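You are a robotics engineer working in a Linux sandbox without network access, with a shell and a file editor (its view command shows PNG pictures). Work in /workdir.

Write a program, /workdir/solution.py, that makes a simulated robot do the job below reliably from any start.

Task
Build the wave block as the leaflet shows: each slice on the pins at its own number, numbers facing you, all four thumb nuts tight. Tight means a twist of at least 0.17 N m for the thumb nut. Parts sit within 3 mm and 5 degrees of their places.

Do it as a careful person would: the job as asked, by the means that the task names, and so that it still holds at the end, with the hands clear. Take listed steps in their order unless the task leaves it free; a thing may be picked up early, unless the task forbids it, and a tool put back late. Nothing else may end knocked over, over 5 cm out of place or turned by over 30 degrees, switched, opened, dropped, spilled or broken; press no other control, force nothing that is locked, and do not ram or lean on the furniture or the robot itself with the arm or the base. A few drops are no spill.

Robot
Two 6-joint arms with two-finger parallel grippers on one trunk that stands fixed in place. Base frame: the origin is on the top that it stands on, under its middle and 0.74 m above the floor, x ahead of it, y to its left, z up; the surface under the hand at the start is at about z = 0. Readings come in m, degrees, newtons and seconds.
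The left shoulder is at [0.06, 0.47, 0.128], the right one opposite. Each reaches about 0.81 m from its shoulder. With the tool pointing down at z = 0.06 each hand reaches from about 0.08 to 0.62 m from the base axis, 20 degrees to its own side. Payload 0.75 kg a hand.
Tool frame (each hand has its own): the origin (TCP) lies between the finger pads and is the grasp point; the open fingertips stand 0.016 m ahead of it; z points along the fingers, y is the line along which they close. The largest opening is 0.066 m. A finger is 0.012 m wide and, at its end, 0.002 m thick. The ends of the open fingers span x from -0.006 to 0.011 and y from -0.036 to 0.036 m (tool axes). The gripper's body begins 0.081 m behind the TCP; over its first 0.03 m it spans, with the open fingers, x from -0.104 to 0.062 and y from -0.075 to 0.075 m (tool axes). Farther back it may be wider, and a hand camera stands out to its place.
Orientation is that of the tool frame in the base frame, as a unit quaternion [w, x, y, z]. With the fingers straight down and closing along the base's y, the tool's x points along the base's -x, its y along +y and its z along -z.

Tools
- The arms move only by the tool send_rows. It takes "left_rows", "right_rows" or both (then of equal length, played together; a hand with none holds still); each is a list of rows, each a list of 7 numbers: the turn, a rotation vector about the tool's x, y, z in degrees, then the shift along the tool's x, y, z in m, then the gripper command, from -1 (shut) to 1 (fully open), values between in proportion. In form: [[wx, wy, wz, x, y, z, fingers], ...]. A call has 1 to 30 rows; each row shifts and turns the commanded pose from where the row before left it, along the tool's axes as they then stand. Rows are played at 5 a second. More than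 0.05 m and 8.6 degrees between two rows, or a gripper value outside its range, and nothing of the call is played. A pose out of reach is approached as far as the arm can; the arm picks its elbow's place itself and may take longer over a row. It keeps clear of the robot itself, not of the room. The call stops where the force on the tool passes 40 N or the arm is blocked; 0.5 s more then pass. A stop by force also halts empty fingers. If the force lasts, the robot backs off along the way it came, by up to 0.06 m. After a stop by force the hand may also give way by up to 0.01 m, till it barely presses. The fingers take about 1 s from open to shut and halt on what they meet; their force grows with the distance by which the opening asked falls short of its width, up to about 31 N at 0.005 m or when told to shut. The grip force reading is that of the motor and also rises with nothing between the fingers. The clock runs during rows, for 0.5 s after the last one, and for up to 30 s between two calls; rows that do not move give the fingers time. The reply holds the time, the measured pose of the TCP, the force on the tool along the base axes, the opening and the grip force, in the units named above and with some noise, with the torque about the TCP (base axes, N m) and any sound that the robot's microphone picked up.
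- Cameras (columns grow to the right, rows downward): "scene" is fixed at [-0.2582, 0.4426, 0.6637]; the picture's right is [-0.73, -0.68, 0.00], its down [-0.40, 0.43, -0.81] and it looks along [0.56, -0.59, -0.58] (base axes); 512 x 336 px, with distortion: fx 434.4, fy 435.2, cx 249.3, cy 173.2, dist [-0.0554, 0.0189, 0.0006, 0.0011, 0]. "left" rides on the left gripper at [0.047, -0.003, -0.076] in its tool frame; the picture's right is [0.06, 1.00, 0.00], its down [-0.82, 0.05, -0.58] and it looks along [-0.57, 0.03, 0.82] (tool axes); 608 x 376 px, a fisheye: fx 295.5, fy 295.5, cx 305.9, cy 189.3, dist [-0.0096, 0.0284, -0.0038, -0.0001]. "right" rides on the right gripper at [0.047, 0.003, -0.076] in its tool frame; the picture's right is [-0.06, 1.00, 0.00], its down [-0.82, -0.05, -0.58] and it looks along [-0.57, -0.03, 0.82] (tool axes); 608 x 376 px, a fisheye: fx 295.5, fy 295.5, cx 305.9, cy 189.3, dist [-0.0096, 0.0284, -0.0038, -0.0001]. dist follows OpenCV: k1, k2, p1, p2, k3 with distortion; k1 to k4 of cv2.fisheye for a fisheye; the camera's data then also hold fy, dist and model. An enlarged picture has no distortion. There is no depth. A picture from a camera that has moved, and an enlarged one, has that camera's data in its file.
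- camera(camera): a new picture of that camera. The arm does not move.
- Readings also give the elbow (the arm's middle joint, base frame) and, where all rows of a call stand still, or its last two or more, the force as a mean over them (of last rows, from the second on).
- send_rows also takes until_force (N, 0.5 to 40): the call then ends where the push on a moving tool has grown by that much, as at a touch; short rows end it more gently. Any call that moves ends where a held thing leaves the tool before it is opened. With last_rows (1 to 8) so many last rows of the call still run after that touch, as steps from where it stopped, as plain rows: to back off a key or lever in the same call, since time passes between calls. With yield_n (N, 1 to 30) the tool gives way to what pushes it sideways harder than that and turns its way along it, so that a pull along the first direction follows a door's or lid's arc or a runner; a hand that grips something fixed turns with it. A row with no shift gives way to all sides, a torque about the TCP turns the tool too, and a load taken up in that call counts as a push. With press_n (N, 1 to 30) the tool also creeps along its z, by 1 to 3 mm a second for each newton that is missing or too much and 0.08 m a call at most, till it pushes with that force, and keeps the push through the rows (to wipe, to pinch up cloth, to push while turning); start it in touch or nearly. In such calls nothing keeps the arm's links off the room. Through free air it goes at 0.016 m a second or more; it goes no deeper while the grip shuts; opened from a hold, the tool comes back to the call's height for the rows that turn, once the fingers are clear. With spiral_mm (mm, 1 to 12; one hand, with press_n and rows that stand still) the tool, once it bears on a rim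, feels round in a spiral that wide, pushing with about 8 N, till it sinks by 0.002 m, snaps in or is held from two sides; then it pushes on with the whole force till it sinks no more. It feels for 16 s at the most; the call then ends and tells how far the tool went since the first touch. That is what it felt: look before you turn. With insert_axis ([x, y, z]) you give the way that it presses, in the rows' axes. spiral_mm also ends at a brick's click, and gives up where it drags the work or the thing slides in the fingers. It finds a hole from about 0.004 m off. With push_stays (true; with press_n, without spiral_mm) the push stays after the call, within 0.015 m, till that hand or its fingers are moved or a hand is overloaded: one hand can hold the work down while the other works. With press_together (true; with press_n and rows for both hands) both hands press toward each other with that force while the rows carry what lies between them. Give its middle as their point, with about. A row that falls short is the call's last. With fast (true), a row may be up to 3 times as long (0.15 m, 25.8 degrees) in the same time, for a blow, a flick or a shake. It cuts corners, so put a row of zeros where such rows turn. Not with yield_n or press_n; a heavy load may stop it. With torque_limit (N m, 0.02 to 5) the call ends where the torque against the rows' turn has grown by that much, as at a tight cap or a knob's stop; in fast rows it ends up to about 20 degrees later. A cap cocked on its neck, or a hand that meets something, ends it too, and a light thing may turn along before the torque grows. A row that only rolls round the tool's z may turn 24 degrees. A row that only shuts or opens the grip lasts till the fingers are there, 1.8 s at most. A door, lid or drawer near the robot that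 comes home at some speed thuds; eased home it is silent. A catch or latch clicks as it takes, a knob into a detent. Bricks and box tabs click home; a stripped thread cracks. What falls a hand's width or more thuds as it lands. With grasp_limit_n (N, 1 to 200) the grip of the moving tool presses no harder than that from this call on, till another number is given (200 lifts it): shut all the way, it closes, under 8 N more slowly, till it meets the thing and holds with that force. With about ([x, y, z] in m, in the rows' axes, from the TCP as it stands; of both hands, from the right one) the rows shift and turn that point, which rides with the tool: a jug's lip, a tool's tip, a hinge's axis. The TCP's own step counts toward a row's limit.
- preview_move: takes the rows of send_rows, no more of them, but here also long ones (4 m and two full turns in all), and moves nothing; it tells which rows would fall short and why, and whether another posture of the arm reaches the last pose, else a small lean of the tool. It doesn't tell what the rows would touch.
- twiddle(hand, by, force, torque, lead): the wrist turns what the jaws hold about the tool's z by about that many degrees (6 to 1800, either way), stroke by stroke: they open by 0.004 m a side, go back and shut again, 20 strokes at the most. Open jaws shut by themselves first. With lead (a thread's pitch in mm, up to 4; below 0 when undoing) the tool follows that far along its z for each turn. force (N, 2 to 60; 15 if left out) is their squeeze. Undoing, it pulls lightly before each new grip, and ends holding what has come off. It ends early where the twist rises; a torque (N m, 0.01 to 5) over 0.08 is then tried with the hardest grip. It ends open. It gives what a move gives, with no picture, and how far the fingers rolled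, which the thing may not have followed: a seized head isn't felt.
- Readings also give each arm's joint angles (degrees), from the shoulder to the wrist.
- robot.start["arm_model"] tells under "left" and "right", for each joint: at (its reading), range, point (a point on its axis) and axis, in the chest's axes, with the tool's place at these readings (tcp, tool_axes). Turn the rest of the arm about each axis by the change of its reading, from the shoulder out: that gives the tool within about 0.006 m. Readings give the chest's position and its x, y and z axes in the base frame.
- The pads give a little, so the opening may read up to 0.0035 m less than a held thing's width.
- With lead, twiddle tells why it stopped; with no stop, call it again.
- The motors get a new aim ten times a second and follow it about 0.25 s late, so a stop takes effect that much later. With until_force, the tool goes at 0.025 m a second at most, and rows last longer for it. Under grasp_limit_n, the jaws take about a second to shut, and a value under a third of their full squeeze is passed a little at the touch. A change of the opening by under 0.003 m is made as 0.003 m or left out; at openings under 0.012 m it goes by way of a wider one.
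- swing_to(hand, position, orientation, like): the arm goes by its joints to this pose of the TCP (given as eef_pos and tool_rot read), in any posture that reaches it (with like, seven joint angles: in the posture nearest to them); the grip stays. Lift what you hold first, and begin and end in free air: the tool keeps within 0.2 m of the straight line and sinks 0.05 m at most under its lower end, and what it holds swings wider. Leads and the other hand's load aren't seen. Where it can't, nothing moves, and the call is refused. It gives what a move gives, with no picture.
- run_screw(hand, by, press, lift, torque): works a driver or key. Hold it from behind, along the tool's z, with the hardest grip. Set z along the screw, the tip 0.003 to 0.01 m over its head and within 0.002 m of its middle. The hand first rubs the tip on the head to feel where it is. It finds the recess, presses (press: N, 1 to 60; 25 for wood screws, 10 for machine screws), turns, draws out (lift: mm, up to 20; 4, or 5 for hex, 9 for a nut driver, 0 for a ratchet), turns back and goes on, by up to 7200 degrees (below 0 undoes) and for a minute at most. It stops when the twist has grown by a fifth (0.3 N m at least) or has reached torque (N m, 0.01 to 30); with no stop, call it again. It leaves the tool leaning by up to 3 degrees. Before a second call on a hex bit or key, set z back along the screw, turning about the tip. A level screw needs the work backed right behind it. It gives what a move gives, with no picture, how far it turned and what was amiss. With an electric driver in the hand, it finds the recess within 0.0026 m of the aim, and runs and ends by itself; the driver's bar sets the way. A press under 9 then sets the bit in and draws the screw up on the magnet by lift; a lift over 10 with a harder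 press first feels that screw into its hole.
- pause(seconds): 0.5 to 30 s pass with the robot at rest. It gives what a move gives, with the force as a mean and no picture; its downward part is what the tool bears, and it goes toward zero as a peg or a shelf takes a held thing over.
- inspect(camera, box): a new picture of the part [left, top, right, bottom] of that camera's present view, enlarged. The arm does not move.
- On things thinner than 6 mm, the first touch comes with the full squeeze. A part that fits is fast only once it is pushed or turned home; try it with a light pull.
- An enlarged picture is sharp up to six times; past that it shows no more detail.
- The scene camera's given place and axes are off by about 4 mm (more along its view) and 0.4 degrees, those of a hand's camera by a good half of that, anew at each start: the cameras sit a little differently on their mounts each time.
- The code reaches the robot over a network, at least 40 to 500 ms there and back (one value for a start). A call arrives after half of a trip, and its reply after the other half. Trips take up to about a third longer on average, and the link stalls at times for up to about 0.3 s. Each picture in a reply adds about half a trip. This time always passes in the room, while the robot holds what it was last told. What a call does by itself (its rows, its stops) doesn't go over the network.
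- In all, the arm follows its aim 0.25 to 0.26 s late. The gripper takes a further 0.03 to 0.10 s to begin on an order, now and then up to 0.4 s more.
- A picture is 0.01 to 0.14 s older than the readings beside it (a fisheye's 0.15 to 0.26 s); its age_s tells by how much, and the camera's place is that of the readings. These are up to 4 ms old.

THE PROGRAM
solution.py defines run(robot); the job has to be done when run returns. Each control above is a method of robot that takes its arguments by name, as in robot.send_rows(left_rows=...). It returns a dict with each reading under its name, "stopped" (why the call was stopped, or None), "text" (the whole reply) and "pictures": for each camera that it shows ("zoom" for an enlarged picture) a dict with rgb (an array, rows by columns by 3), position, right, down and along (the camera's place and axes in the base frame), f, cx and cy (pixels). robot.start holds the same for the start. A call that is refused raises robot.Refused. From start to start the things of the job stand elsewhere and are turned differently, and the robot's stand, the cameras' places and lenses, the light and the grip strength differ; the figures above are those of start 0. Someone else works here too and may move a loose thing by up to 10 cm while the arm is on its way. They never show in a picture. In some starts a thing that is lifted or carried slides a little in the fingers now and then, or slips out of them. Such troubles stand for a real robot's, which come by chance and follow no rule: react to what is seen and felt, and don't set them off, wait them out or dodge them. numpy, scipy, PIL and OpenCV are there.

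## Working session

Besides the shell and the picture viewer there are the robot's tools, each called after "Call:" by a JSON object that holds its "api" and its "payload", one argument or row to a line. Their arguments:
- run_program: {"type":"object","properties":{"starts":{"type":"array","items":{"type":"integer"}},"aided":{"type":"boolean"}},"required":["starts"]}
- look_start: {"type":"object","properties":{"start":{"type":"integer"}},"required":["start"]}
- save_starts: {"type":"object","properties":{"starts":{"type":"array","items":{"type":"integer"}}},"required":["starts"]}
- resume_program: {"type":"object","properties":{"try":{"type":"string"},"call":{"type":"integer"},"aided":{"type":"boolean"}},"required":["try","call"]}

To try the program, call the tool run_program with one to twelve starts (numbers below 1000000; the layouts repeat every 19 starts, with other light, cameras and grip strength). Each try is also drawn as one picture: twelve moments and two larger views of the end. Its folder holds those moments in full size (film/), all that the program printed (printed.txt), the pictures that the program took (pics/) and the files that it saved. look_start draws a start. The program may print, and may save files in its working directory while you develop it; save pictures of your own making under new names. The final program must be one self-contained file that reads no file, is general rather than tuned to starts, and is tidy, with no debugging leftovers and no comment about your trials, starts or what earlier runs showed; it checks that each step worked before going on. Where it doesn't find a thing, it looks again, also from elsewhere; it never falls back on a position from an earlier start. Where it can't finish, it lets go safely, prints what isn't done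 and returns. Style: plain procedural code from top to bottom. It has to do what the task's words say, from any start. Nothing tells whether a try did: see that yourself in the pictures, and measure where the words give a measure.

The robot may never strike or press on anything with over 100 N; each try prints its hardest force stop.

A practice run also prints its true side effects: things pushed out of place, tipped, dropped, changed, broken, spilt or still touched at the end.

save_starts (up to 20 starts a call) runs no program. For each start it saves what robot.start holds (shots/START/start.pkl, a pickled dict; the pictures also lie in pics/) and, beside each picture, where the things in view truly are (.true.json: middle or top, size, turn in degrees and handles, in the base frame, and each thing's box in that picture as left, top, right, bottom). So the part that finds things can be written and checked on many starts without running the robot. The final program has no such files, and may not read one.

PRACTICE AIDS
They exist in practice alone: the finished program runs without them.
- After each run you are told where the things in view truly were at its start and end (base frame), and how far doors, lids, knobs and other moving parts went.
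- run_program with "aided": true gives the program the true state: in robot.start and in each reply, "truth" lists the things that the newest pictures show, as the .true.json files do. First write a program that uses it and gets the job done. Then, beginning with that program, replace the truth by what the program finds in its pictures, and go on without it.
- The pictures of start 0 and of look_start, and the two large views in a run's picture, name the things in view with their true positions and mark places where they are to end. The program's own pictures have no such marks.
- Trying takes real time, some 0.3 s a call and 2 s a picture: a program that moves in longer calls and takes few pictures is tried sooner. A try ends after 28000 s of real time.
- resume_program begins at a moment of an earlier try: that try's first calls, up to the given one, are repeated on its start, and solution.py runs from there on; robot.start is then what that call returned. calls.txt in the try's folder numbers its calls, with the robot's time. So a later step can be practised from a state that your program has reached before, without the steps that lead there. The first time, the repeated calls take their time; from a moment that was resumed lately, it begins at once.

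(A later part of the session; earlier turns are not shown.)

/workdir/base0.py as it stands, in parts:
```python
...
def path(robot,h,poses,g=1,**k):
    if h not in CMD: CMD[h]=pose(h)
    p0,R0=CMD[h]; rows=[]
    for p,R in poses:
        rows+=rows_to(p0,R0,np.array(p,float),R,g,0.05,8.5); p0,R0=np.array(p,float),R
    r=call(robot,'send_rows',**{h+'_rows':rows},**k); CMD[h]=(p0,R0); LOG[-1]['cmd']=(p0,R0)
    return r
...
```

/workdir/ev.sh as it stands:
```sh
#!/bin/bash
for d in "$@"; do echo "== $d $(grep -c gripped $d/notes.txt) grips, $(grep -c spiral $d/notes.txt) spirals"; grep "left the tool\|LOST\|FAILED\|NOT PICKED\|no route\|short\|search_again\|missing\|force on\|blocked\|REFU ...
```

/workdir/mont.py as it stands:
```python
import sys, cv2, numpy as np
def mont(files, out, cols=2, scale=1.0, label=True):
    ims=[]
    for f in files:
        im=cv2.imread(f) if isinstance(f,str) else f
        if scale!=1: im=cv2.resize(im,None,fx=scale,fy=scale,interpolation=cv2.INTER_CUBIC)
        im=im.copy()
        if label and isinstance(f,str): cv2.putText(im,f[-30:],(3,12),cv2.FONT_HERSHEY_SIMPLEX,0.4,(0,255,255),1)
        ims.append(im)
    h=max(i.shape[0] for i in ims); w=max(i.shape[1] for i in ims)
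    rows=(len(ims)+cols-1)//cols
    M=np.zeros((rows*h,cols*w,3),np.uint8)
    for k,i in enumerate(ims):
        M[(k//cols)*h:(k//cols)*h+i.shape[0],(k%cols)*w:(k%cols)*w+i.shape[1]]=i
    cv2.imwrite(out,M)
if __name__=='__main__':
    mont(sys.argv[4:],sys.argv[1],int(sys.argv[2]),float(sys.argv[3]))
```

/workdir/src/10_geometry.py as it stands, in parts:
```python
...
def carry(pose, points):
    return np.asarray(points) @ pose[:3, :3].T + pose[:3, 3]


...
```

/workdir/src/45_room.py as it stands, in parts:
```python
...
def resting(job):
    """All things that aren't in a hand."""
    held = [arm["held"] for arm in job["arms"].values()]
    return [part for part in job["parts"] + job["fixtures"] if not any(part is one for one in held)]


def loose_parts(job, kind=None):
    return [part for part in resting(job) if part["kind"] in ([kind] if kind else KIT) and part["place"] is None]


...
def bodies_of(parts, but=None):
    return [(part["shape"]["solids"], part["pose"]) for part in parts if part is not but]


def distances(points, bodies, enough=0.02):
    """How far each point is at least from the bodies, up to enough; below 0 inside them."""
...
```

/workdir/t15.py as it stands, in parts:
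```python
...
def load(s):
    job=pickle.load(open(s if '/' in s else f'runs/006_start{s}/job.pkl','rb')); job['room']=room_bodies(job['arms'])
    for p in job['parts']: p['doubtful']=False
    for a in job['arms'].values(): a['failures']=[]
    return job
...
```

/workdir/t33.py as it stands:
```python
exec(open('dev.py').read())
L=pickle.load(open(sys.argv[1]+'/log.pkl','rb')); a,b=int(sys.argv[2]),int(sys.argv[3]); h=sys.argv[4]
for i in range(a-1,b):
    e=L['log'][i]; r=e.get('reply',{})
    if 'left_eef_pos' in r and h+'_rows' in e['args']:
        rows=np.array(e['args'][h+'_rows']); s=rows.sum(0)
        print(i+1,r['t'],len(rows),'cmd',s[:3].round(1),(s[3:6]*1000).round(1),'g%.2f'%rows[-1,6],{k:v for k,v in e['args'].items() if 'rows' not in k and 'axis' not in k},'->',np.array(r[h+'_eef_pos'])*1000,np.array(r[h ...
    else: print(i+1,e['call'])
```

Call:
{"api": "run_program", "payload": {
  "starts": [152,153,154,157,159,160,162,164,165,166,167,170]
}}

```text
start 152: the program ran to its end; ended at 1636 s after 1006 calls; force stops 0; side effects: none; picture: runs/024_start152/film.png
truly, at the start (base frame, m): contour slice middle [0.249, -0.432, 0.036], turned -83.0 degrees; contour slice middle [0.174, 0.072, 0.039], turned -68.0 degrees; contour slice middle [0.448, -0.496, 0.039], turned -101.0 degrees; contour slice middle [0.372, 0.139, 0.038], turned -89.0 degrees; contour slice middle [0.355, -0.42, 0.035], turned -177.0 degrees; contour slice middle [0.287, 0.071, 0.031], turned 53.0 degrees; contour slice middle [0.451, 0.197, 0.028], turned 111.0 degrees; contour slice middle [0.476, -0.426, 0.029], turned -53.0 degrees; contour slice middle [0.277, 0.174, 0.033], turned -96.0 degrees; contour slice middle [0.275, -0.478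, 0.038], turned -93.0 degrees; contour slice middle [0.417, 0.103, 0.043], turned -89.0 degrees; contour slice middle [0.272, -0.385, 0.046], turned -93.0 degrees; spacer block middle [0.403, -0.056, 0.008], turned -176.0 degrees; clamp bar middle [0.315, -0.178, 0.008], turned -84.0 degrees; spacer block middle [0.409, -0.319, 0.008], turned -6.0 degrees; clamp bar middle [0.366, -0.149, 0.008], turned -89.0 degrees
truly, at the end (base frame, m): contour slice middle [0.225, -0.04, 0.05], turned -90.0 degrees; contour slice middle [0.225, -0.059, 0.053], turned -90.0 degrees; contour slice middle [0.225, -0.078, 0.053], turned -90.0 degrees; contour slice middle [0.225, -0.098, 0.052], turned -90.0 degrees; contour slice middle [0.225, -0.116, 0.049], turned -90.0 degrees; contour slice middle [0.225, -0.135, 0.045], turned -90.0 degrees; contour slice middle [0.225, -0.154, 0.042], turned -90.0 degrees; contour slice middle [0.225, -0.173, 0.043], turned -90.0 degrees; contour slice middle [0.225, -0.193, 0.047], turned -90.0 degrees; contour slice middle [0.225, -0.212, 0.052], turned -90.0 degrees; contour slice middle [0.225, -0.231, 0.057], turned -90.0 degrees; contour slice middle [0.225, -0.249, 0.06], turned -90.0 degrees; spacer block middle [0.225, 0.005, 0.021], turned 91.0 degrees; clamp bar middle [0.194, -0.145, 0.036], turned -90.0 degrees; spacer block middle [0.224, -0.295, 0.021], turned 90.0 degrees; clamp bar middle [0.255, -0.145, 0.036], turned -90.0 degrees
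The wave block is built and its four nuts are tight.
calls 1006 real 1360 cpu 62

start 153: the program ran to its end; ended at 2335 s after 1181 calls; force stops 0; side effects: none; picture: runs/024_start153/film.png
truly, at the start (base frame, m): contour slice middle [0.441, -0.373, 0.036], turned -99.0 degrees; contour slice middle [0.291, 0.213, 0.039], turned -116.0 degrees; contour slice middle [0.56, -0.417, 0.039], turned -89.0 degrees; contour slice middle [0.444, 0.19, 0.038], turned -91.0 degrees; contour slice middle [0.341, -0.34, 0.035], turned 96.0 degrees; contour slice middle [0.3, 0.113, 0.031], turned -83.0 degrees; contour slice middle [0.622, 0.116, 0.028], turned 30.0 degrees; contour slice middle [0.304, -0.436, 0.029], turned -97.0 degrees; contour slice middle [0.413, 0.15, 0.033], turned -90.0 degrees; contour slice middle [0.258, -0.512, 0.038], turned -95.0 degrees; contour slice middle [0.44, 0.094, 0.043], turned -90.0 degrees; contour slice middle [0.227, -0.371, 0.046], turned -97.0 degrees; spacer block middle [0.47, 0.019, 0.008], turned -28.0 degrees; clamp bar middle [0.399, -0.136, 0.008], turned -90.0 degrees; spacer block middle [0.475, -0.217, 0.008], turned 8.0 degrees; clamp bar middle [0.347, -0.102, 0.008], turned -87.0 degrees
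truly, at the end (base frame, m): contour slice middle [0.275, -0.04, 0.05], turned -90.0 degrees; contour slice middle [0.275, -0.059, 0.053], turned -90.0 degrees; contour slice middle [0.275, -0.078, 0.053], turned -90.0 degrees; contour slice middle [0.275, -0.097, 0.052], turned -90.0 degrees; contour slice middle [0.275, -0.116, 0.049], turned -90.0 degrees; contour slice middle [0.275, -0.135, 0.045], turned -90.0 degrees; contour slice middle [0.275, -0.154, 0.042], turned -90.0 degrees; contour slice middle [0.275, -0.174, 0.043], turned -90.0 degrees; contour slice middle [0.275, -0.192, 0.047], turned -90.0 degrees; contour slice middle [0.275, -0.211, 0.052], turned -90.0 degrees; contour slice middle [0.275, -0.23, 0.057], turned -90.0 degrees; contour slice middle [0.275, -0.249, 0.06], turned -90.0 degrees; spacer block middle [0.274, 0.005, 0.021], turned -90.0 degrees; clamp bar middle [0.306, -0.144, 0.036], turned -90.0 degrees; spacer block middle [0.275, -0.295, 0.021], turned -90.0 degrees; clamp bar middle [0.245, -0.145, 0.036], turned -90.0 degrees
The wave block is built and its four nuts are tight.
calls 1181 real 2235 cpu 534

start 154: the program ran to its end; ended at 714 s after 420 calls; force stops 0; side effects: none; picture: runs/024_start154/film.png
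truly, at the start (base frame, m): contour slice middle [0.327, -0.443, 0.036], turned -124.0 degrees; contour slice middle [0.262, 0.236, 0.039], turned -89.0 degrees; contour slice middle [0.466, -0.471, 0.039], turned -95.0 degrees; contour slice middle [0.507, 0.15, 0.038], turned -104.0 degrees; contour slice middle [0.446, -0.351, 0.035], turned -87.0 degrees; contour slice middle [0.227, 0.096, 0.031], turned -108.0 degrees; contour slice middle [0.381, 0.259, 0.028], turned -88.0 degrees; contour slice middle [0.428, -0.428, 0.029], turned -99.0 degrees; contour slice middle [0.254, 0.165, 0.033], turned -120.0 degrees; contour slice middle [0.25, -0.368, 0.038], turned -85.0 degrees; contour slice middle [0.464, 0.104, 0.043], turned -84.0 degrees; contour slice middle [0.35, -0.348, 0.046], turned -104.0 degrees; spacer block middle [0.471, 0.001, 0.008], turned 3.0 degrees; clamp bar middle [0.368, -0.13, 0.008], turned -89.0 degrees; spacer block middle [0.474, -0.258, 0.008], turned 0.0 degrees; clamp bar middle [0.415, -0.133, 0.008], turned -85.0 degrees
truly, at the end (base frame, m): contour slice middle [0.275, -0.04, 0.05], turned -90.0 degrees; contour slice middle [0.275, -0.059, 0.053], turned -90.0 degrees; contour slice middle [0.275, -0.078, 0.053], turned -90.0 degrees; contour slice middle [0.275, -0.097, 0.052], turned -90.0 degrees; contour slice middle [0.275, -0.116, 0.049], turned -90.0 degrees; contour slice middle [0.275, -0.135, 0.045], turned -90.0 degrees; contour slice middle [0.275, -0.155, 0.042], turned -90.0 degrees; contour slice middle [0.275, -0.173, 0.043], turned -90.0 degrees; contour slice middle [0.275, -0.192, 0.047], turned -90.0 degrees; contour slice middle [0.275, -0.211, 0.052], turned -90.0 degrees; contour slice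 middle [0.275, -0.23, 0.057], turned -90.0 degrees; contour slice middle [0.275, -0.249, 0.06], turned -90.0 degrees; spacer block middle [0.275, 0.004, 0.022], turned 90.0 degrees; clamp bar middle [0.368, -0.13, 0.008], turned -89.0 degrees; spacer block middle [0.489, -0.178, 0.008], turned 0.0 degrees; clamp bar middle [0.118, -0.124, 0.008], turned -110.0 degrees
Not done: 1 of the spacers not in place; 2 of the bars not in place; 4 of the nuts not in place.
calls 420 real 582 cpu 40

start 157: the program ran to its end; ended at 1952 s after 1004 calls; force stops 0; side effects: none; picture: runs/024_start157/film.png
truly, at the start (base frame, m): contour slice middle [0.328, -0.398, 0.036], turned -80.0 degrees; contour slice middle [0.3, 0.232, 0.039], turned -82.0 degrees; contour slice middle [0.438, -0.506, 0.039], turned -67.0 degrees; contour slice middle [0.433, 0.119, 0.038], turned -98.0 degrees; contour slice middle [0.483, -0.352, 0.035], turned -167.0 degrees; contour slice middle [0.33, 0.071, 0.031], turned 121.0 degrees; contour slice middle [0.405, 0.226, 0.028], turned -153.0 degrees; contour slice middle [0.43, -0.435, 0.029], turned -96.0 degrees; contour slice middle [0.214, 0.1, 0.033], turned -95.0 degrees; contour slice middle [0.307, -0.497, 0.038], turned -79.0 degrees; contour slice middle [0.431, 0.067, 0.043], turned -85.0 degrees; contour slice middle [0.338, -0.348, 0.046], turned -101.0 degrees; spacer block middle [0.352, -0.056, 0.008], turned -172.0 degrees; clamp bar middle [0.177, -0.26, 0.008], turned -87.0 degrees; spacer block middle [0.472, -0.143, 0.008], turned -169.0 degrees; clamp bar middle [0.418, -0.145, 0.008], turned -88.0 degrees
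truly, at the end (base frame, m): contour slice middle [0.275, -0.04, 0.05], turned -90.0 degrees; contour slice middle [0.275, -0.059, 0.053], turned -90.0 degrees; contour slice middle [0.275, -0.078, 0.053], turned -90.0 degrees; contour slice middle [0.275, -0.097, 0.052], turned -90.0 degrees; contour slice middle [0.275, -0.116, 0.049], turned -90.0 degrees; contour slice middle [0.275, -0.135, 0.045], turned -90.0 degrees; contour slice middle [0.275, -0.154, 0.042], turned -90.0 degrees; contour slice middle [0.275, -0.174, 0.043], turned -90.0 degrees; contour slice middle [0.275, -0.192, 0.047], turned -90.0 degrees; contour slice middle [0.275, -0.211, 0.052], turned -90.0 degrees; contour slice middle [0.275, -0.23, 0.057], turned -90.0 degrees; contour slice middle [0.275, -0.249, 0.06], turned -90.0 degrees; spacer block middle [0.276, 0.006, 0.021], turned 90.0 degrees; clamp bar middle [0.245, -0.144, 0.036], turned -90.0 degrees; spacer block middle [0.274, -0.295, 0.021], turned -90.0 degrees; clamp bar middle [0.305, -0.144, 0.036], turned -90.0 degrees
The wave block is built and its four nuts are tight.
calls 1004 real 1535 cpu 52

start 159: the program ran to its end; ended at 1780 s after 928 calls; force stops 0; side effects: none; picture: runs/024_start159/film.png
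truly, at the start (base frame, m): contour slice middle [0.318, -0.493, 0.036], turned -102.0 degrees; contour slice middle [0.206, 0.164, 0.039], turned -91.0 degrees; contour slice middle [0.423, -0.536, 0.039], turned -76.0 degrees; contour slice middle [0.505, 0.093, 0.038], turned -92.0 degrees; contour slice middle [0.428, -0.379, 0.035], turned 95.0 degrees; contour slice middle [0.319, 0.04, 0.031], turned -120.0 degrees; contour slice middle [0.369, 0.129, 0.028], turned -123.0 degrees; contour slice middle [0.503, -0.474, 0.029], turned 82.0 degrees; contour slice middle [0.212, 0.019, 0.033], turned -93.0 degrees; contour slice middle [0.258, -0.552, 0.038], turned -98.0 degrees; contour slice middle [0.466, 0.027, 0.043], turned -76.0 degrees; contour slice middle [0.324, -0.44, 0.046], turned -97.0 degrees; spacer block middle [0.471, -0.078, 0.008], turned 12.0 degrees; clamp bar middle [0.358, -0.167, 0.008], turned -87.0 degrees; spacer block middle [0.467, -0.194, 0.008], turned 8.0 degrees; clamp bar middle [0.4, -0.159, 0.008], turned -89.0 degrees
truly, at the end (base frame, m): contour slice middle [0.275, -0.09, 0.05], turned -90.0 degrees; contour slice middle [0.275, -0.109, 0.053], turned -90.0 degrees; contour slice middle [0.275, -0.128, 0.053], turned -90.0 degrees; contour slice middle [0.275, -0.147, 0.052], turned -90.0 degrees; contour slice middle [0.275, -0.166, 0.049], turned -90.0 degrees; contour slice middle [0.275, -0.185, 0.045], turned -90.0 degrees; contour slice middle [0.275, -0.204, 0.042], turned -90.0 degrees; contour slice middle [0.275, -0.223, 0.043], turned -90.0 degrees; contour slice middle [0.275, -0.242, 0.047], turned -90.0 degrees; contour slice middle [0.275, -0.261, 0.052], turned -90.0 degrees; contour slice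 middle [0.275, -0.28, 0.057], turned -90.0 degrees; contour slice middle [0.275, -0.299, 0.06], turned -90.0 degrees; spacer block middle [0.274, -0.046, 0.021], turned 90.0 degrees; clamp bar middle [0.306, -0.195, 0.036], turned -90.0 degrees; spacer block middle [0.276, -0.345, 0.021], turned -90.0 degrees; clamp bar middle [0.244, -0.196, 0.036], turned -90.0 degrees
The wave block is built and its four nuts are tight.
calls 928 real 1416 cpu 67

start 160: the program ran to its end; ended at 1736 s after 1046 calls; force stops 0; side effects: none; picture: runs/024_start160/film.png
truly, at the start (base frame, m): contour slice middle [0.259, -0.437, 0.036], turned -115.0 degrees; contour slice middle [0.275, 0.193, 0.039], turned -68.0 degrees; contour slice middle [0.539, -0.463, 0.039], turned -116.0 degrees; contour slice middle [0.449, 0.128, 0.038], turned -73.0 degrees; contour slice middle [0.48, -0.392, 0.035], turned -90.0 degrees; contour slice middle [0.311, 0.078, 0.031], turned -73.0 degrees; contour slice middle [0.473, 0.213, 0.028], turned 16.0 degrees; contour slice middle [0.408, -0.434, 0.029], turned -92.0 degrees; contour slice middle [0.256, 0.133, 0.033], turned -90.0 degrees; contour slice middle [0.357, -0.48, 0.038], turned -73.0 degrees; contour slice middle [0.459, 0.017, 0.043], turned -67.0 degrees; contour slice middle [0.277, -0.375, 0.046], turned -89.0 degrees; spacer block middle [0.427, -0.108, 0.008], turned -8.0 degrees; clamp bar middle [0.382, -0.12, 0.008], turned -89.0 degrees; spacer block middle [0.383, -0.338, 0.008], turned 120.0 degrees; clamp bar middle [0.143, -0.153, 0.008], turned -74.0 degrees
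truly, at the end (base frame, m): contour slice middle [0.275, -0.04, 0.05], turned -90.0 degrees; contour slice middle [0.275, -0.059, 0.053], turned -90.0 degrees; contour slice middle [0.275, -0.078, 0.053], turned -90.0 degrees; contour slice middle [0.275, -0.097, 0.052], turned -90.0 degrees; contour slice middle [0.275, -0.116, 0.049], turned -90.0 degrees; contour slice middle [0.275, -0.135, 0.045], turned -90.0 degrees; contour slice middle [0.275, -0.154, 0.042], turned -90.0 degrees; contour slice middle [0.275, -0.174, 0.043], turned -90.0 degrees; contour slice middle [0.275, -0.192, 0.047], turned -90.0 degrees; contour slice middle [0.275, -0.211, 0.052], turned -90.0 degrees; contour slice middle [0.275, -0.231, 0.057], turned -90.0 degrees; contour slice middle [0.275, -0.249, 0.06], turned -90.0 degrees; spacer block middle [0.276, 0.005, 0.021], turned -90.0 degrees; clamp bar middle [0.306, -0.146, 0.036], turned -90.0 degrees; spacer block middle [0.275, -0.295, 0.021], turned 90.0 degrees; clamp bar middle [0.245, -0.145, 0.036], turned -90.0 degrees
The wave block is built and its four nuts are tight.
calls 1046 real 1520 cpu 65

start 162: the program ran to its end; ended at 1740 s after 915 calls; force stops 0; side effects: none; picture: runs/024_start162/film.png
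truly, at the start (base frame, m): contour slice middle [0.226, -0.366, 0.036], turned -106.0 degrees; contour slice middle [0.456, 0.101, 0.039], turned -95.0 degrees; contour slice middle [0.544, -0.464, 0.039], turned -124.0 degrees; contour slice middle [0.313, 0.217, 0.038], turned -66.0 degrees; contour slice middle [0.454, -0.369, 0.035], turned -85.0 degrees; contour slice middle [0.341, 0.077, 0.031], turned 138.0 degrees; contour slice middle [0.477, 0.217, 0.028], turned 144.0 degrees; contour slice middle [0.44, -0.44, 0.029], turned -91.0 degrees; contour slice middle [0.305, 0.157, 0.033], turned -88.0 degrees; contour slice middle [0.357, -0.509, 0.038], turned -73.0 degrees; contour slice middle [0.429, 0.054, 0.043], turned -101.0 degrees; contour slice middle [0.34, -0.389, 0.046], turned -78.0 degrees; spacer block middle [0.485, -0.09, 0.008], turned -3.0 degrees; clamp bar middle [0.351, -0.177, 0.008], turned -94.0 degrees; spacer block middle [0.461, -0.296, 0.008], turned 179.0 degrees; clamp bar middle [0.417, -0.173, 0.008], turned -92.0 degrees
truly, at the end (base frame, m): contour slice middle [0.275, -0.04, 0.05], turned -90.0 degrees; contour slice middle [0.275, -0.06, 0.053], turned -90.0 degrees; contour slice middle [0.275, -0.078, 0.053], turned -90.0 degrees; contour slice middle [0.275, -0.097, 0.052], turned -90.0 degrees; contour slice middle [0.275, -0.116, 0.049], turned -90.0 degrees; contour slice middle [0.275, -0.135, 0.045], turned -90.0 degrees; contour slice middle [0.275, -0.154, 0.042], turned -90.0 degrees; contour slice middle [0.275, -0.173, 0.043], turned -90.0 degrees; contour slice middle [0.275, -0.192, 0.047], turned -90.0 degrees; contour slice middle [0.275, -0.211, 0.052], turned -90.0 degrees; contour slice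 middle [0.275, -0.231, 0.057], turned -90.0 degrees; contour slice middle [0.275, -0.249, 0.06], turned -90.0 degrees; spacer block middle [0.275, 0.005, 0.021], turned -90.0 degrees; clamp bar middle [0.245, -0.145, 0.036], turned -90.0 degrees; spacer block middle [0.276, -0.295, 0.021], turned 90.0 degrees; clamp bar middle [0.306, -0.145, 0.036], turned -90.0 degrees
The wave block is built and its four nuts are tight.
calls 915 real 1400 cpu 65

start 164: the program ran to its end; ended at 2114 s after 992 calls; force stops 0; side effects: none; picture: runs/024_start164/film.png
truly, at the start (base frame, m): contour slice middle [0.335, -0.439, 0.036], turned -87.0 degrees; contour slice middle [0.318, 0.224, 0.039], turned -53.0 degrees; contour slice middle [0.452, -0.505, 0.039], turned -81.0 degrees; contour slice middle [0.499, 0.138, 0.038], turned -105.0 degrees; contour slice middle [0.438, -0.423, 0.035], turned -100.0 degrees; contour slice middle [0.252, 0.089, 0.031], turned -106.0 degrees; contour slice middle [0.421, 0.247, 0.028], turned -102.0 degrees; contour slice middle [0.519, -0.424, 0.029], turned 171.0 degrees; contour slice middle [0.214, 0.184, 0.033], turned -100.0 degrees; contour slice middle [0.334, -0.496, 0.038], turned -63.0 degrees; contour slice middle [0.47, 0.041, 0.043], turned -102.0 degrees; contour slice middle [0.333, -0.375, 0.046], turned -93.0 degrees; spacer block middle [0.474, -0.073, 0.008], turned -147.0 degrees; clamp bar middle [0.355, -0.184, 0.008], turned -93.0 degrees; spacer block middle [0.48, -0.26, 0.008], turned -21.0 degrees; clamp bar middle [0.402, -0.123, 0.008], turned -92.0 degrees
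truly, at the end (base frame, m): contour slice middle [0.275, -0.04, 0.05], turned -90.0 degrees; contour slice middle [0.275, -0.059, 0.053], turned -90.0 degrees; contour slice middle [0.275, -0.078, 0.053], turned -90.0 degrees; contour slice middle [0.275, -0.097, 0.052], turned -90.0 degrees; contour slice middle [0.275, -0.116, 0.049], turned -90.0 degrees; contour slice middle [0.275, -0.135, 0.045], turned -90.0 degrees; contour slice middle [0.275, -0.154, 0.042], turned -90.0 degrees; contour slice middle [0.275, -0.173, 0.043], turned -90.0 degrees; contour slice middle [0.275, -0.192, 0.047], turned -90.0 degrees; contour slice middle [0.275, -0.211, 0.052], turned -90.0 degrees; contour slice middle [0.275, -0.23, 0.057], turned -90.0 degrees; contour slice middle [0.275, -0.249, 0.06], turned -90.0 degrees; spacer block middle [0.275, 0.006, 0.021], turned 90.0 degrees; clamp bar middle [0.245, -0.145, 0.036], turned -90.0 degrees; spacer block middle [0.276, -0.296, 0.021], turned 90.0 degrees; clamp bar middle [0.306, -0.145, 0.036], turned -90.0 degrees
The wave block is built and its four nuts are tight.
calls 992 real 1625 cpu 68

start 165: the program ran to its end; ended at 1592 s after 971 calls; force stops 0; side effects: none; picture: runs/024_start165/film.png
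truly, at the start (base frame, m): contour slice middle [0.323, -0.431, 0.036], turned -89.0 degrees; contour slice middle [0.206, 0.229, 0.039], turned -83.0 degrees; contour slice middle [0.448, -0.508, 0.039], turned -105.0 degrees; contour slice middle [0.435, 0.128, 0.038], turned -91.0 degrees; contour slice middle [0.426, -0.378, 0.035], turned -71.0 degrees; contour slice middle [0.305, 0.098, 0.031], turned -103.0 degrees; contour slice middle [0.387, 0.219, 0.028], turned 107.0 degrees; contour slice middle [0.49, -0.444, 0.029], turned -90.0 degrees; contour slice middle [0.313, 0.157, 0.033], turned -62.0 degrees; contour slice middle [0.311, -0.489, 0.038], turned -121.0 degrees; contour slice middle [0.421, 0.031, 0.043], turned -87.0 degrees; contour slice middle [0.312, -0.391, 0.046], turned -90.0 degrees; spacer block middle [0.422, -0.088, 0.008], turned -5.0 degrees; clamp bar middle [0.373, -0.158, 0.008], turned -92.0 degrees; spacer block middle [0.454, -0.277, 0.008], turned -21.0 degrees; clamp bar middle [0.507, 0.08, 0.008], turned 90.0 degrees
truly, at the end (base frame, m): contour slice middle [0.275, -0.04, 0.05], turned -90.0 degrees; contour slice middle [0.275, -0.059, 0.053], turned -90.0 degrees; contour slice middle [0.275, -0.078, 0.053], turned -90.0 degrees; contour slice middle [0.275, -0.097, 0.052], turned -90.0 degrees; contour slice middle [0.275, -0.117, 0.049], turned -90.0 degrees; contour slice middle [0.275, -0.135, 0.045], turned -90.0 degrees; contour slice middle [0.275, -0.154, 0.042], turned -90.0 degrees; contour slice middle [0.275, -0.173, 0.043], turned -90.0 degrees; contour slice middle [0.275, -0.193, 0.047], turned -90.0 degrees; contour slice middle [0.275, -0.211, 0.052], turned -90.0 degrees; contour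 slice middle [0.275, -0.23, 0.057], turned -90.0 degrees; contour slice middle [0.275, -0.249, 0.06], turned -90.0 degrees; spacer block middle [0.275, 0.005, 0.021], turned -90.0 degrees; clamp bar middle [0.244, -0.146, 0.036], turned -90.0 degrees; spacer block middle [0.275, -0.296, 0.021], turned 90.0 degrees; clamp bar middle [0.306, -0.145, 0.036], turned 90.0 degrees
The wave block is built and its four nuts are tight.
calls 971 real 1380 cpu 62

start 166: the program ran to its end; ended at 1583 s after 893 calls; force stops 0; side effects: none; picture: runs/024_start166/film.png
truly, at the start (base frame, m): contour slice middle [0.382, -0.418, 0.036], turned 90.0 degrees; contour slice middle [0.322, 0.241, 0.039], turned -112.0 degrees; contour slice middle [0.481, -0.508, 0.039], turned -92.0 degrees; contour slice middle [0.466, 0.133, 0.038], turned -115.0 degrees; contour slice middle [0.435, -0.38, 0.035], turned -93.0 degrees; contour slice middle [0.254, 0.053, 0.031], turned -88.0 degrees; contour slice middle [0.487, 0.203, 0.028], turned 61.0 degrees; contour slice middle [0.588, -0.448, 0.029], turned 168.0 degrees; contour slice middle [0.363, 0.168, 0.033], turned -67.0 degrees; contour slice middle [0.385, -0.49, 0.038], turned -88.0 degrees; contour slice middle [0.459, 0.05, 0.043], turned -101.0 degrees; contour slice middle [0.429, -0.341, 0.046], turned -94.0 degrees; spacer block middle [0.468, -0.068, 0.008], turned -21.0 degrees; clamp bar middle [0.35, -0.15, 0.008], turned -87.0 degrees; spacer block middle [0.47, -0.178, 0.008], turned -39.0 degrees; clamp bar middle [0.409, -0.146, 0.008], turned -88.0 degrees
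truly, at the end (base frame, m): contour slice middle [0.275, -0.04, 0.05], turned -90.0 degrees; contour slice middle [0.275, -0.059, 0.053], turned -90.0 degrees; contour slice middle [0.275, -0.079, 0.053], turned -90.0 degrees; contour slice middle [0.275, -0.097, 0.052], turned -90.0 degrees; contour slice middle [0.275, -0.116, 0.049], turned -90.0 degrees; contour slice middle [0.275, -0.135, 0.045], turned -90.0 degrees; contour slice middle [0.275, -0.154, 0.042], turned -90.0 degrees; contour slice middle [0.275, -0.173, 0.043], turned -90.0 degrees; contour slice middle [0.275, -0.192, 0.047], turned -90.0 degrees; contour slice middle [0.275, -0.211, 0.052], turned -90.0 degrees; contour slice middle [0.275, -0.23, 0.057], turned -90.0 degrees; contour slice middle [0.275, -0.249, 0.06], turned -90.0 degrees; spacer block middle [0.275, 0.006, 0.021], turned -90.0 degrees; clamp bar middle [0.245, -0.145, 0.036], turned -90.0 degrees; spacer block middle [0.275, -0.295, 0.021], turned -90.0 degrees; clamp bar middle [0.306, -0.145, 0.036], turned -90.0 degrees
The wave block is built and its four nuts are tight.
calls 893 real 1302 cpu 61

start 167: the program ran to its end; ended at 1517 s after 933 calls; force stops 0; side effects: none; picture: runs/024_start167/film.png
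truly, at the start (base frame, m): contour slice middle [0.256, -0.415, 0.036], turned -86.0 degrees; contour slice middle [0.289, 0.228, 0.039], turned -60.0 degrees; contour slice middle [0.462, -0.5, 0.039], turned -92.0 degrees; contour slice middle [0.466, 0.12, 0.038], turned -78.0 degrees; contour slice middle [0.373, -0.427, 0.035], turned 103.0 degrees; contour slice middle [0.159, -0.006, 0.031], turned -128.0 degrees; contour slice middle [0.571, 0.176, 0.028], turned 129.0 degrees; contour slice middle [0.488, -0.43, 0.029], turned -20.0 degrees; contour slice middle [0.196, 0.072, 0.033], turned -91.0 degrees; contour slice middle [0.239, -0.495, 0.038], turned -116.0 degrees; contour slice middle [0.472, 0.057, 0.043], turned -78.0 degrees; contour slice middle [0.278, -0.359, 0.046], turned -118.0 degrees; spacer block middle [0.481, -0.096, 0.008], turned -162.0 degrees; clamp bar middle [0.367, -0.119, 0.008], turned -88.0 degrees; spacer block middle [0.48, -0.266, 0.008], turned 10.0 degrees; clamp bar middle [0.42, -0.143, 0.008], turned -85.0 degrees
truly, at the end (base frame, m): contour slice middle [0.275, -0.04, 0.05], turned -90.0 degrees; contour slice middle [0.275, -0.059, 0.053], turned -90.0 degrees; contour slice middle [0.275, -0.078, 0.053], turned -90.0 degrees; contour slice middle [0.275, -0.097, 0.052], turned -90.0 degrees; contour slice middle [0.275, -0.116, 0.049], turned -90.0 degrees; contour slice middle [0.275, -0.135, 0.045], turned -90.0 degrees; contour slice middle [0.275, -0.154, 0.042], turned -90.0 degrees; contour slice middle [0.275, -0.173, 0.043], turned -90.0 degrees; contour slice middle [0.275, -0.192, 0.047], turned -90.0 degrees; contour slice middle [0.275, -0.211, 0.052], turned -90.0 degrees; contour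 slice middle [0.275, -0.23, 0.057], turned -90.0 degrees; contour slice middle [0.275, -0.249, 0.06], turned -90.0 degrees; spacer block middle [0.275, 0.005, 0.021], turned -90.0 degrees; clamp bar middle [0.244, -0.145, 0.036], turned -90.0 degrees; spacer block middle [0.275, -0.295, 0.021], turned -90.0 degrees; clamp bar middle [0.305, -0.144, 0.036], turned -90.0 degrees
The wave block is built and its four nuts are tight.
calls 933 real 1260 cpu 60

start 170: the program ran to its end; ended at 1734 s after 986 calls; force stops 1, the hardest at 48 N; side effects: none; picture: runs/024_start170/film.png
truly, at the start (base frame, m): contour slice middle [0.292, -0.428, 0.036], turned -83.0 degrees; contour slice middle [0.31, 0.234, 0.039], turned -94.0 degrees; contour slice middle [0.479, -0.509, 0.039], turned -107.0 degrees; contour slice middle [0.504, 0.133, 0.038], turned -114.0 degrees; contour slice middle [0.456, -0.362, 0.035], turned 107.0 degrees; contour slice middle [0.35, 0.126, 0.031], turned -75.0 degrees; contour slice middle [0.367, 0.181, 0.028], turned -77.0 degrees; contour slice middle [0.362, -0.477, 0.029], turned -91.0 degrees; contour slice middle [0.191, 0.156, 0.033], turned -90.0 degrees; contour slice middle [0.267, -0.505, 0.038], turned -109.0 degrees; contour slice middle [0.441, 0.078, 0.043], turned -95.0 degrees; contour slice middle [0.349, -0.372, 0.046], turned -92.0 degrees; spacer block middle [0.471, -0.025, 0.008], turned 142.0 degrees; clamp bar middle [0.338, -0.108, 0.008], turned -88.0 degrees; spacer block middle [0.46, -0.251, 0.008], turned 153.0 degrees; clamp bar middle [0.395, -0.153, 0.008], turned -86.0 degrees
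truly, at the end (base frame, m): contour slice middle [0.275, -0.04, 0.05], turned -90.0 degrees; contour slice middle [0.275, -0.06, 0.053], turned -90.0 degrees; contour slice middle [0.275, -0.078, 0.053], turned -90.0 degrees; contour slice middle [0.275, -0.097, 0.052], turned -90.0 degrees; contour slice middle [0.275, -0.116, 0.049], turned -90.0 degrees; contour slice middle [0.275, -0.135, 0.045], turned -90.0 degrees; contour slice middle [0.275, -0.154, 0.042], turned -90.0 degrees; contour slice middle [0.275, -0.173, 0.043], turned -90.0 degrees; contour slice middle [0.275, -0.192, 0.047], turned -90.0 degrees; contour slice middle [0.275, -0.211, 0.052], turned -90.0 degrees; contour slice middle [0.275, -0.23, 0.057], turned -90.0 degrees; contour slice middle [0.275, -0.25, 0.06], turned -90.0 degrees; spacer block middle [0.275, 0.006, 0.021], turned 90.0 degrees; clamp bar middle [0.306, -0.144, 0.036], turned -90.0 degrees; spacer block middle [0.274, -0.296, 0.021], turned -90.0 degrees; clamp bar middle [0.245, -0.145, 0.036], turned -90.0 degrees
The wave block is built and its four nuts are tight.
calls 986 real 1430 cpu 66
```

```bash
cd /workdir; N=24 W=170 ./ev.sh runs/024_start{153,154,170,157,160,164} | grep -v "found {\|missing {'slice': 0, 'spacer': 0"; awk -F'[][]' '$2>=375' runs/024_start154/notes.txt | grep -v "settle\|again a" | cut -c1-200
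```

```text
== runs/024_start153 31 grips, 1 spirals
[56] missing {'slice': 1, 'spacer': 0, 'bar': 0, 'nut': 0} [[ 0.45  0.19]
[64] search_again [0.45 0.19] False 4 []
[64] search_again [0.45 0.19] True 4 []
[72] search_again [0.25 0.37] False 4 []
[72] search_again [0.25 0.37] True 4 []
[80] search_again [0.25 0.43] False 4 []
[80] search_again [0.25 0.43] True 4 []
[89] search_again [ 0.67 -0.58] False 4 []
[89] search_again [ 0.67 -0.58] True 4 []
[97] search_again [ 0.28 -0.1 ] False 4 []
[97] search_again [ 0.28 -0.1 ] True 4 []
[105] search_again [ 0.28 -0.28] False 4 []
[105] search_again [ 0.28 -0.28] True 4 []
[114] search_again [ 0.1 -0.1] False 4 []
[114] search_again [ 0.1 -0.1] True 4 []
[122] search_again [ 0.46 -0.1 ] False 4 []
[122] search_again [ 0.46 -0.1 ] True 4 []
[130] search_again [ 0.1  -0.28] False 4 []
[130] search_again [ 0.1  -0.28] True 4 []
[139] search_again [0.28 0.08] False 4 []
[139] search_again [0.28 0.08] True 4 []
[148] search_again [ 0.46 -0.28] False 4 []
[148] search_again [ 0.46 -0.28] True 4 []
== runs/024_start154 19 grips, 1 spirals
[390] NOT PICKED a spacer True
[398] search_again [ 0.47 -0.26] False 4 [('a spacer', 0, [0.49, -0.177], 0.89)]
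[398] plan a spacer [ 0.49 -0.18] cost inf
[398] plan a spacer [ 0.49 -0.18] cost inf
[410] plan a spacer [ 0.49 -0.18] cost inf
[410] plan a spacer [ 0.49 -0.18] cost inf
[418] search_again [ 0.49 -0.18] False 4 [('a spacer', 0, [0.49, -0.177], 0.88)]
[418] plan a spacer [ 0.49 -0.18] cost inf
[418] plan a spacer [ 0.49 -0.18] cost inf
== runs/024_start170 30 grips, 2 spirals
[392] plan a bar [ 0.34 -0.11] cost inf
[421] plan a bar [ 0.34 -0.1 ] cost inf
[421] plan a bar [ 0.34 -0.1 ] cost inf
[421] slide 4.49 [array([0.02997214, 0.00129253]), [('left', -12, np.float64(0.1555604974876117))]]
[432] stopped: stopped in row 1 (left hand): the force on the tool passed its limit at 48 N 
[433] NOT PICKED a bar True
[442] plan a bar [ 0.34 -0.11] cost inf
[442] plan a bar [ 0.34 -0.11] cost inf
[442] slide 6.81 [array([ 0.03196412, -0.0384486 ]), [('right', 12, np.float64(-0.16142938309201452))]]
[574] NOT PICKED a nut True
[582] search_again [ 0.19 -0.35] False 4 [('a nut', 0, [0.128, -0.267], 0.79)]
== runs/024_start157 29 grips, 2 spirals
== runs/024_start160 30 grips, 1 spirals
== runs/024_start164 29 grips, 2 spirals
[316] NOT PICKED slice 11 True
[382] NOT PICKED a spacer True
[391] search_again [ 0.47 -0.07] False 4 [('a spacer', 0, [0.446, -0.139], 0.83)]
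[375] gripped a spacer left 21.00 21.80 [-0.48  0.74 -1.11 -0.15 -0.13  0.36]
[379]   hold [ 0.01 -0.1   0.16  0.05 -0.17  0.25] 0.85 93 [0 0 0]
[379]   plate [ 0.44  0.27  0.27 -0.3   0.2   0.16] 0.68 524
[380]   off [-19.36   0.06 -41.41  -0.22  -0.22  -0.27]
[381]   off [-16.56  -0.95 -36.77   0.05  -0.07  -0.15]
[382]   enter [-6.21 -0.7  -0.8   3.5 ]
[383]   down [ 0.09 -1.1   0.    8.4 ]
[384]   hold [-0.01 -0.42 -0.56 -1.63  0.22 -0.13] 0.81 79 [0 0 0]
[387]   plate [ 1.17  0.25  0.26 -0.05 -0.25 -0.05] 0.64 577
[387]   seated a spacer [-0.24  1.56  1.71  0.36 -0.37  0.19] 0.84 101
[387] checkpoint spacer0
[387] plan a spacer [ 0.47 -0.26] cost 8.21 seat [ 0.28 -0.29] [('right', 25, 22)]
[390]   refit a spacer [ 0.03 -0.02  0.  ] 0.01 0.00 67 68
[390] NOT PICKED a spacer True
[398] search_again [ 0.47 -0.26] False 4 [('a spacer', 0, [0.49, -0.177], 0.89)]
[398] checkpoint again
[398] plan a spacer [ 0.49 -0.18] cost inf
[398] plan a spacer [ 0.49 -0.18] cost inf
[398] plan a bar [ 0.42 -0.13] cost 8.49 table [ 0.12 -0.12] [('right', 0, 14)]
[400]   refit a bar [-1.37  2.   -0.58] -0.05 0.90 77 96
[400]   refit a spacer [-0.74  0.57 -0.62] 0.16 0.88 73 74
[400]   refit a bar [-1.31  0.96 -0.44] -0.08 0.93 66 67
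[403]   refit a bar [-0.23  1.02 -0.4 ] -0.03 0.93 66 65
[405] gripped a bar right 13.50 14.00 [ 0.27  0.09 -0.73  0.23 -0.04  0.05]
[407]   hold [-0.02  1.4  -0.51  0.    0.07 -0.14] 0.95 62 [0 0 0]
[409] put a bar [-1.06  0.33 -0.45] [-0.4 -1.2  8.6]
[410] plan a spacer [ 0.49 -0.18] cost inf
[410] plan a spacer [ 0.49 -0.18] cost inf
[418] search_again [ 0.49 -0.18] False 4 [('a spacer', 0, [0.49, -0.177], 0.88)]
[418] checkpoint again
[418] plan a spacer [ 0.49 -0.18] cost inf
[418] plan a spacer [ 0.49 -0.18] cost inf
```

View /workdir/runs/024_start154/film.png

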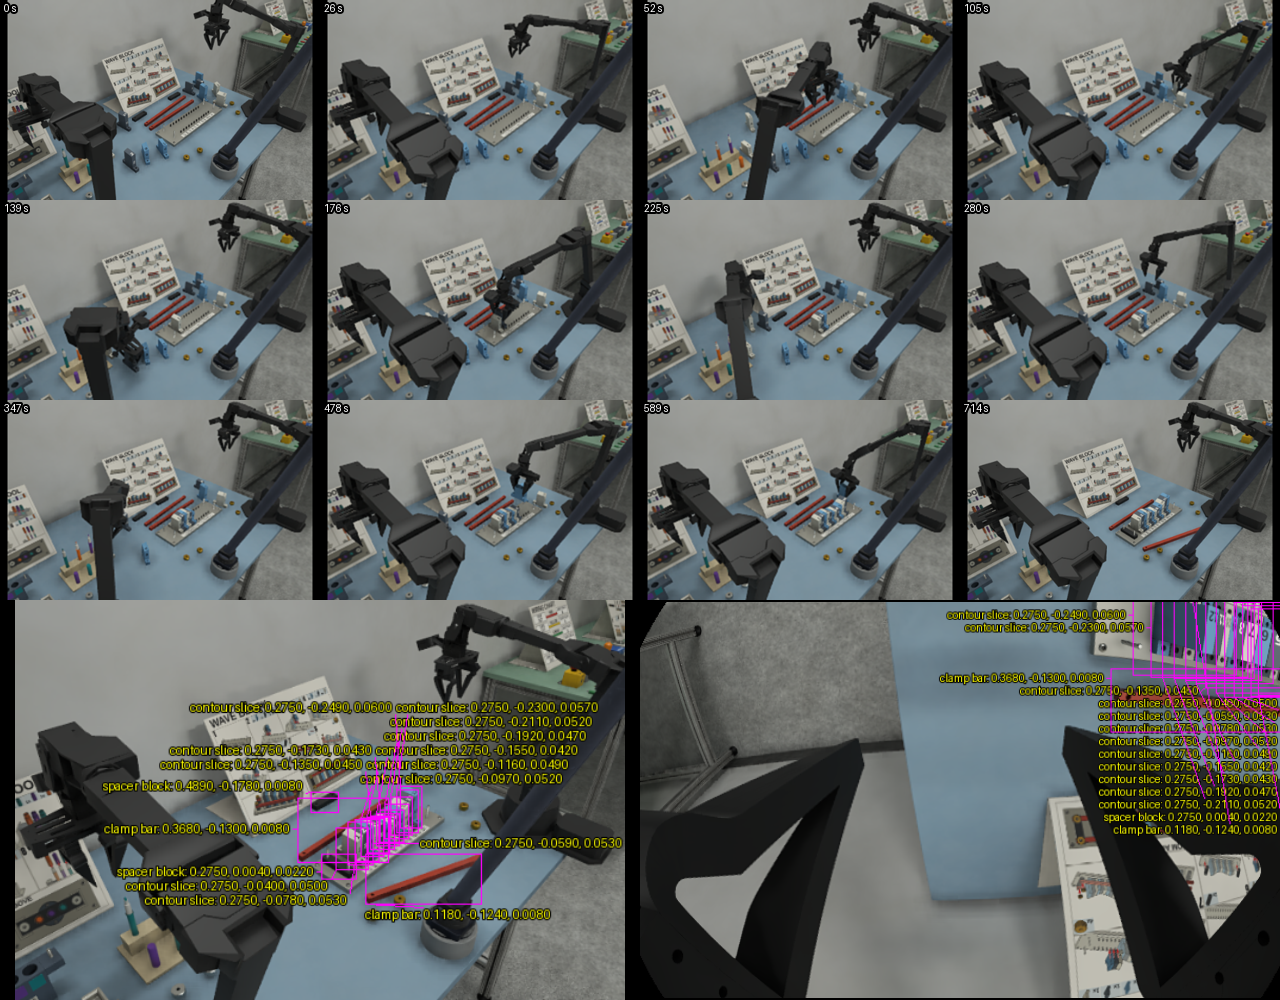

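```bash
cd /workdir && cat > t55.py <<'E'
# observed moves by the coworker
exec(open('dev.py').read())
import re,os
for d in sorted(glob.glob('runs/0[12][0-9]_*')):
    if not os.path.exists(d+'/notes.txt'): continue
    T=open(d+'/notes.txt').read().splitlines()
    for i,l in enumerate(T):
        m=re.match(r'\[(\d+)\] search_again \[(.*?)\].*\[\(\'(.*?)\', (\d), \[(.*?)\]',l)
        if m and any('NOT PICKED' in x for x in T[max(0,i-14):i]) :
            a=np.array(m.group(2).split(),float); b=np.array(m.group(5).split(','),float)
            f=glob.glob(d+'/job_again_%s.pkl'%m.group(1))
            if np.linalg.norm(a-b)<0.02 or not f: continue
            job=pickle.load(open(f[0],'rb')); p=min(loose_parts(job),key=lambda p:np.linalg.norm(p['pose'][:2,3]-b))
            pts=carry(p['pose'],p['shape']['skin'])
            g=min((distances(pts,bodies_of([o]),0.2).min(),o['kind']) for o in resting(job) if o is not p)
            print(d,m.group(3),a,b,'dist %.3f'%np.linalg.norm(a-b),'gap %.3f %s'%g)
E
python3 t55.py
```

```text
runs/021_start102 a spacer [ 0.47 -0.08] [ 0.48 -0.02] dist 0.059 gap 0.030 leaflet
runs/021_start108 a bar [0.51 0.08] [0.45 0.13] dist 0.083 gap 0.070 leaflet
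runs/021_start111 a nut [ 0.08 -0.3 ] [ 0.02 -0.33] dist 0.072 gap 0.187 plate
runs/021_start98 a nut [0.05 0.15] [0.33 0.33] dist 0.334 gap 0.200 bar
runs/022_start114 a spacer [ 0.41 -0.32] [ 0.41 -0.4 ] dist 0.083 gap 0.030 leaflet
runs/022_start130 a nut [0.1  0.09] [0.18 0.15] dist 0.100 gap 0.065 nut
runs/022_start136 a bar [ 0.4  -0.14] [ 0.44 -0.23] dist 0.094 gap 0.057 leaflet
runs/024_start152 a spacer [0.12 0.1 ] [0.04 0.14] dist 0.084 gap 0.082 plate
runs/024_start154 a spacer [ 0.47 -0.26] [ 0.49 -0.18] dist 0.085 gap 0.011 leaflet
runs/024_start159 a bar [ 0.36 -0.17] [ 0.35 -0.1 ] dist 0.071 gap 0.012 plate
runs/024_start164 a spacer [ 0.47 -0.07] [ 0.45 -0.14] dist 0.073 gap 0.011 bar
runs/024_start167 a nut [0.11 0.07] [ 0.13 -0.01] dist 0.083 gap 0.079 plate
runs/024_start170 a nut [ 0.19 -0.35] [ 0.13 -0.27] dist 0.104 gap 0.040 nut
```

```bash
cd /workdir && grep "search_again\|missing" runs/024_start153/notes.txt | tail -22 | cut -c1-150; grep -n "plan slice 7" runs/024_start153/notes.txt; awk -F'[][]' '$2>=421 && $2<=436' runs/024_start170/notes.txt | cut -c1-170; python3 t33.py runs/024_start170 421 434 left | cut -c1-200
```

```text
[114] search_again [ 0.1 -0.1] True 4 []
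[122] search_again [ 0.46 -0.1 ] False 4 []
[122] search_again [ 0.46 -0.1 ] True 4 []
[130] search_again [ 0.1  -0.28] False 4 []
[130] search_again [ 0.1  -0.28] True 4 []
[139] search_again [0.28 0.08] False 4 []
[139] search_again [0.28 0.08] True 4 []
[148] search_again [ 0.46 -0.28] False 4 []
[148] search_again [ 0.46 -0.28] True 4 []
[158] search_again [0.1  0.08] False 4 []
[158] search_again [0.1  0.08] True 4 []
[166] search_again [0.46 0.08] False 4 []
[166] search_again [0.46 0.08] True 4 []
[175] search_again [ 0.28 -0.46] False 4 []
[175] search_again [ 0.28 -0.46] True 4 []
[175] search_again [ 0.1  -0.46] False 0 []
[175] search_again [ 0.1  -0.46] True 0 []
[183] search_again [ 0.46 -0.46] False 4 []
[183] search_again [ 0.46 -0.46] True 4 []
[192] search_again [0.28 0.26] False 4 []
[192] search_again [0.28 0.26] True 4 [('slice 4', 0, [0.447, 0.189], 0.76)]
[200] search_again [0.45 0.19] False 4 [('slice 4', 0, [0.446, 0.19], 0.72)]
278:[381] plan slice 7 [0.62 0.12] cost 13.20 table [0.16 0.02] [('left', -40, 18)]
288:[395] plan slice 7 [0.16 0.02] cost 3.04 seat [ 0.28 -0.15] [('right', -12, 44)]
[421]   plate [ 0.62 -0.8  -0.28  0.45  0.08 -0.03] 0.63 784
[421]   seated a bar [ 0.06  0.5   0.58 -0.32 -0.38  0.17] 0.73 114
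[421] checkpoint bar0
[421] plan a bar [ 0.34 -0.1 ] cost inf
[421] plan a bar [ 0.34 -0.1 ] cost inf
[421] slide 4.49 [array([0.02997214, 0.00129253]), [('left', -12, np.float64(0.1555604974876117))]]
[424]   refit a bar [ 2.09 -8.28 -0.2 ] 0.03 0.80 130 127
[425]    settle 0 [ 0.17  1.99 -1.89] 0.31
[426]    settle 1 [-0.89  0.77 -0.8 ] 0.51
[428]   refit a bar [ 0.25  0.17 -0.19] 0.02 0.76 125 125
[428]    settle 0 [ 0.45 -1.2  10.31] 0.54
[429]    settle 1 [ 0.59 -1.24 10.34] 0.65
[430]    settle 2 [ 0.65 -1.09 10.3 ] 0.97
[431]    settle 3 [ 0.77 -1.17 10.29] 1.07
[432] stopped: stopped in row 1 (left hand): the force on the tool passed its limit at 48 N (the readings are from after the stop); the commanded pose is now the mea
[432] gripped a bar left 21.50 14.00 [ 3.64 -1.59  9.96  0.32  1.09  0.02]
[433] NOT PICKED a bar True
421 camera
422 send_rows
423 705.9 11 cmd [ 1.7  6.2 -1.6] [73.1 77.1 62. ] g0.27 {} -> [326.5  58.5  55.6] [ 0.7 -0.8  2.8] [ 0.15  0.1  -0.03] 41.8 0.0 
424 camera
425 707.6 2 cmd [-0.4 -0.6  0.1] [-18.    3.8   5.5] g-0.33 {} -> [330.3  44.1  47.9] [-4.2  7.6 -0.9] [-0.08 -0.11 -0.03] 21.7 0.2 
426 708.8 2 cmd [-0.7 -0.8  0. ] [-3.4  1.6 -8.8] g-0.33 {} -> [329.3  42.8  49.1] [-3.5  5.  -3.3] [-0.12 -0.08  0.  ] 21.7 0.1 
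427 710.1 3 cmd [1.2 0.7 0.2] [11.6 -5.6 41.1] g-0.33 {} -> [330.2  41.   27.1] [-2.   5.1 18.1] [ 0.26  0.48 -0.12] 22.5 2.2 
428 camera
429 711.5 2 cmd [-0.2  0.3 -0. ] [ 1.6 -1.2  6.1] g-0.33 {} -> [330.3  40.9  27.2] [-3.9  8.  23.6] [ 0.24  0.63 -0.15] 22.7 2.9 
430 712.7 2 cmd [ 0.1  0.3 -0.1] [ 1.9 -0.4  4.9] g-0.33 {} -> [330.3  41.   27.2] [-5.4 11.9 31.2] [ 0.28  0.76 -0.2 ] 23.0 4.8 
431 713.8 2 cmd [-0.   0.1 -0.1] [-0.3  0.7  3. ] g-0.33 {} -> [330.4  40.9  27.2] [-11.1  18.8  29.2] [ 0.01  0.59 -0.25] 23.2 4.6 
432 714.7 1 cmd [0. 0. 0.] [0. 0. 0.] g-1.00 {} -> [331.2  40.9  27.4] [ 2.  -0.7  0.3] [-0.08 -0.15  0.01] 21.5 0.0 stopped in row 1 (left hand): 
433 715.6 1 cmd [0. 0. 0.] [0. 0. 0.] g-0.33 {} -> [331.   40.9  27.4] [ 2.5 -2.4  1.2] [-0.09 -0.1   0.01] 21.5 0.1 
434 720.9 22 cmd [-11.1  17.5 -89.4] [ 335.2  315.6 -264.1] g-0.33 {} -> [331.  483.  269.3] [7.1 0.1 2.6] [-0.04 -0.13 -0.04] 21.5 0.1 
```

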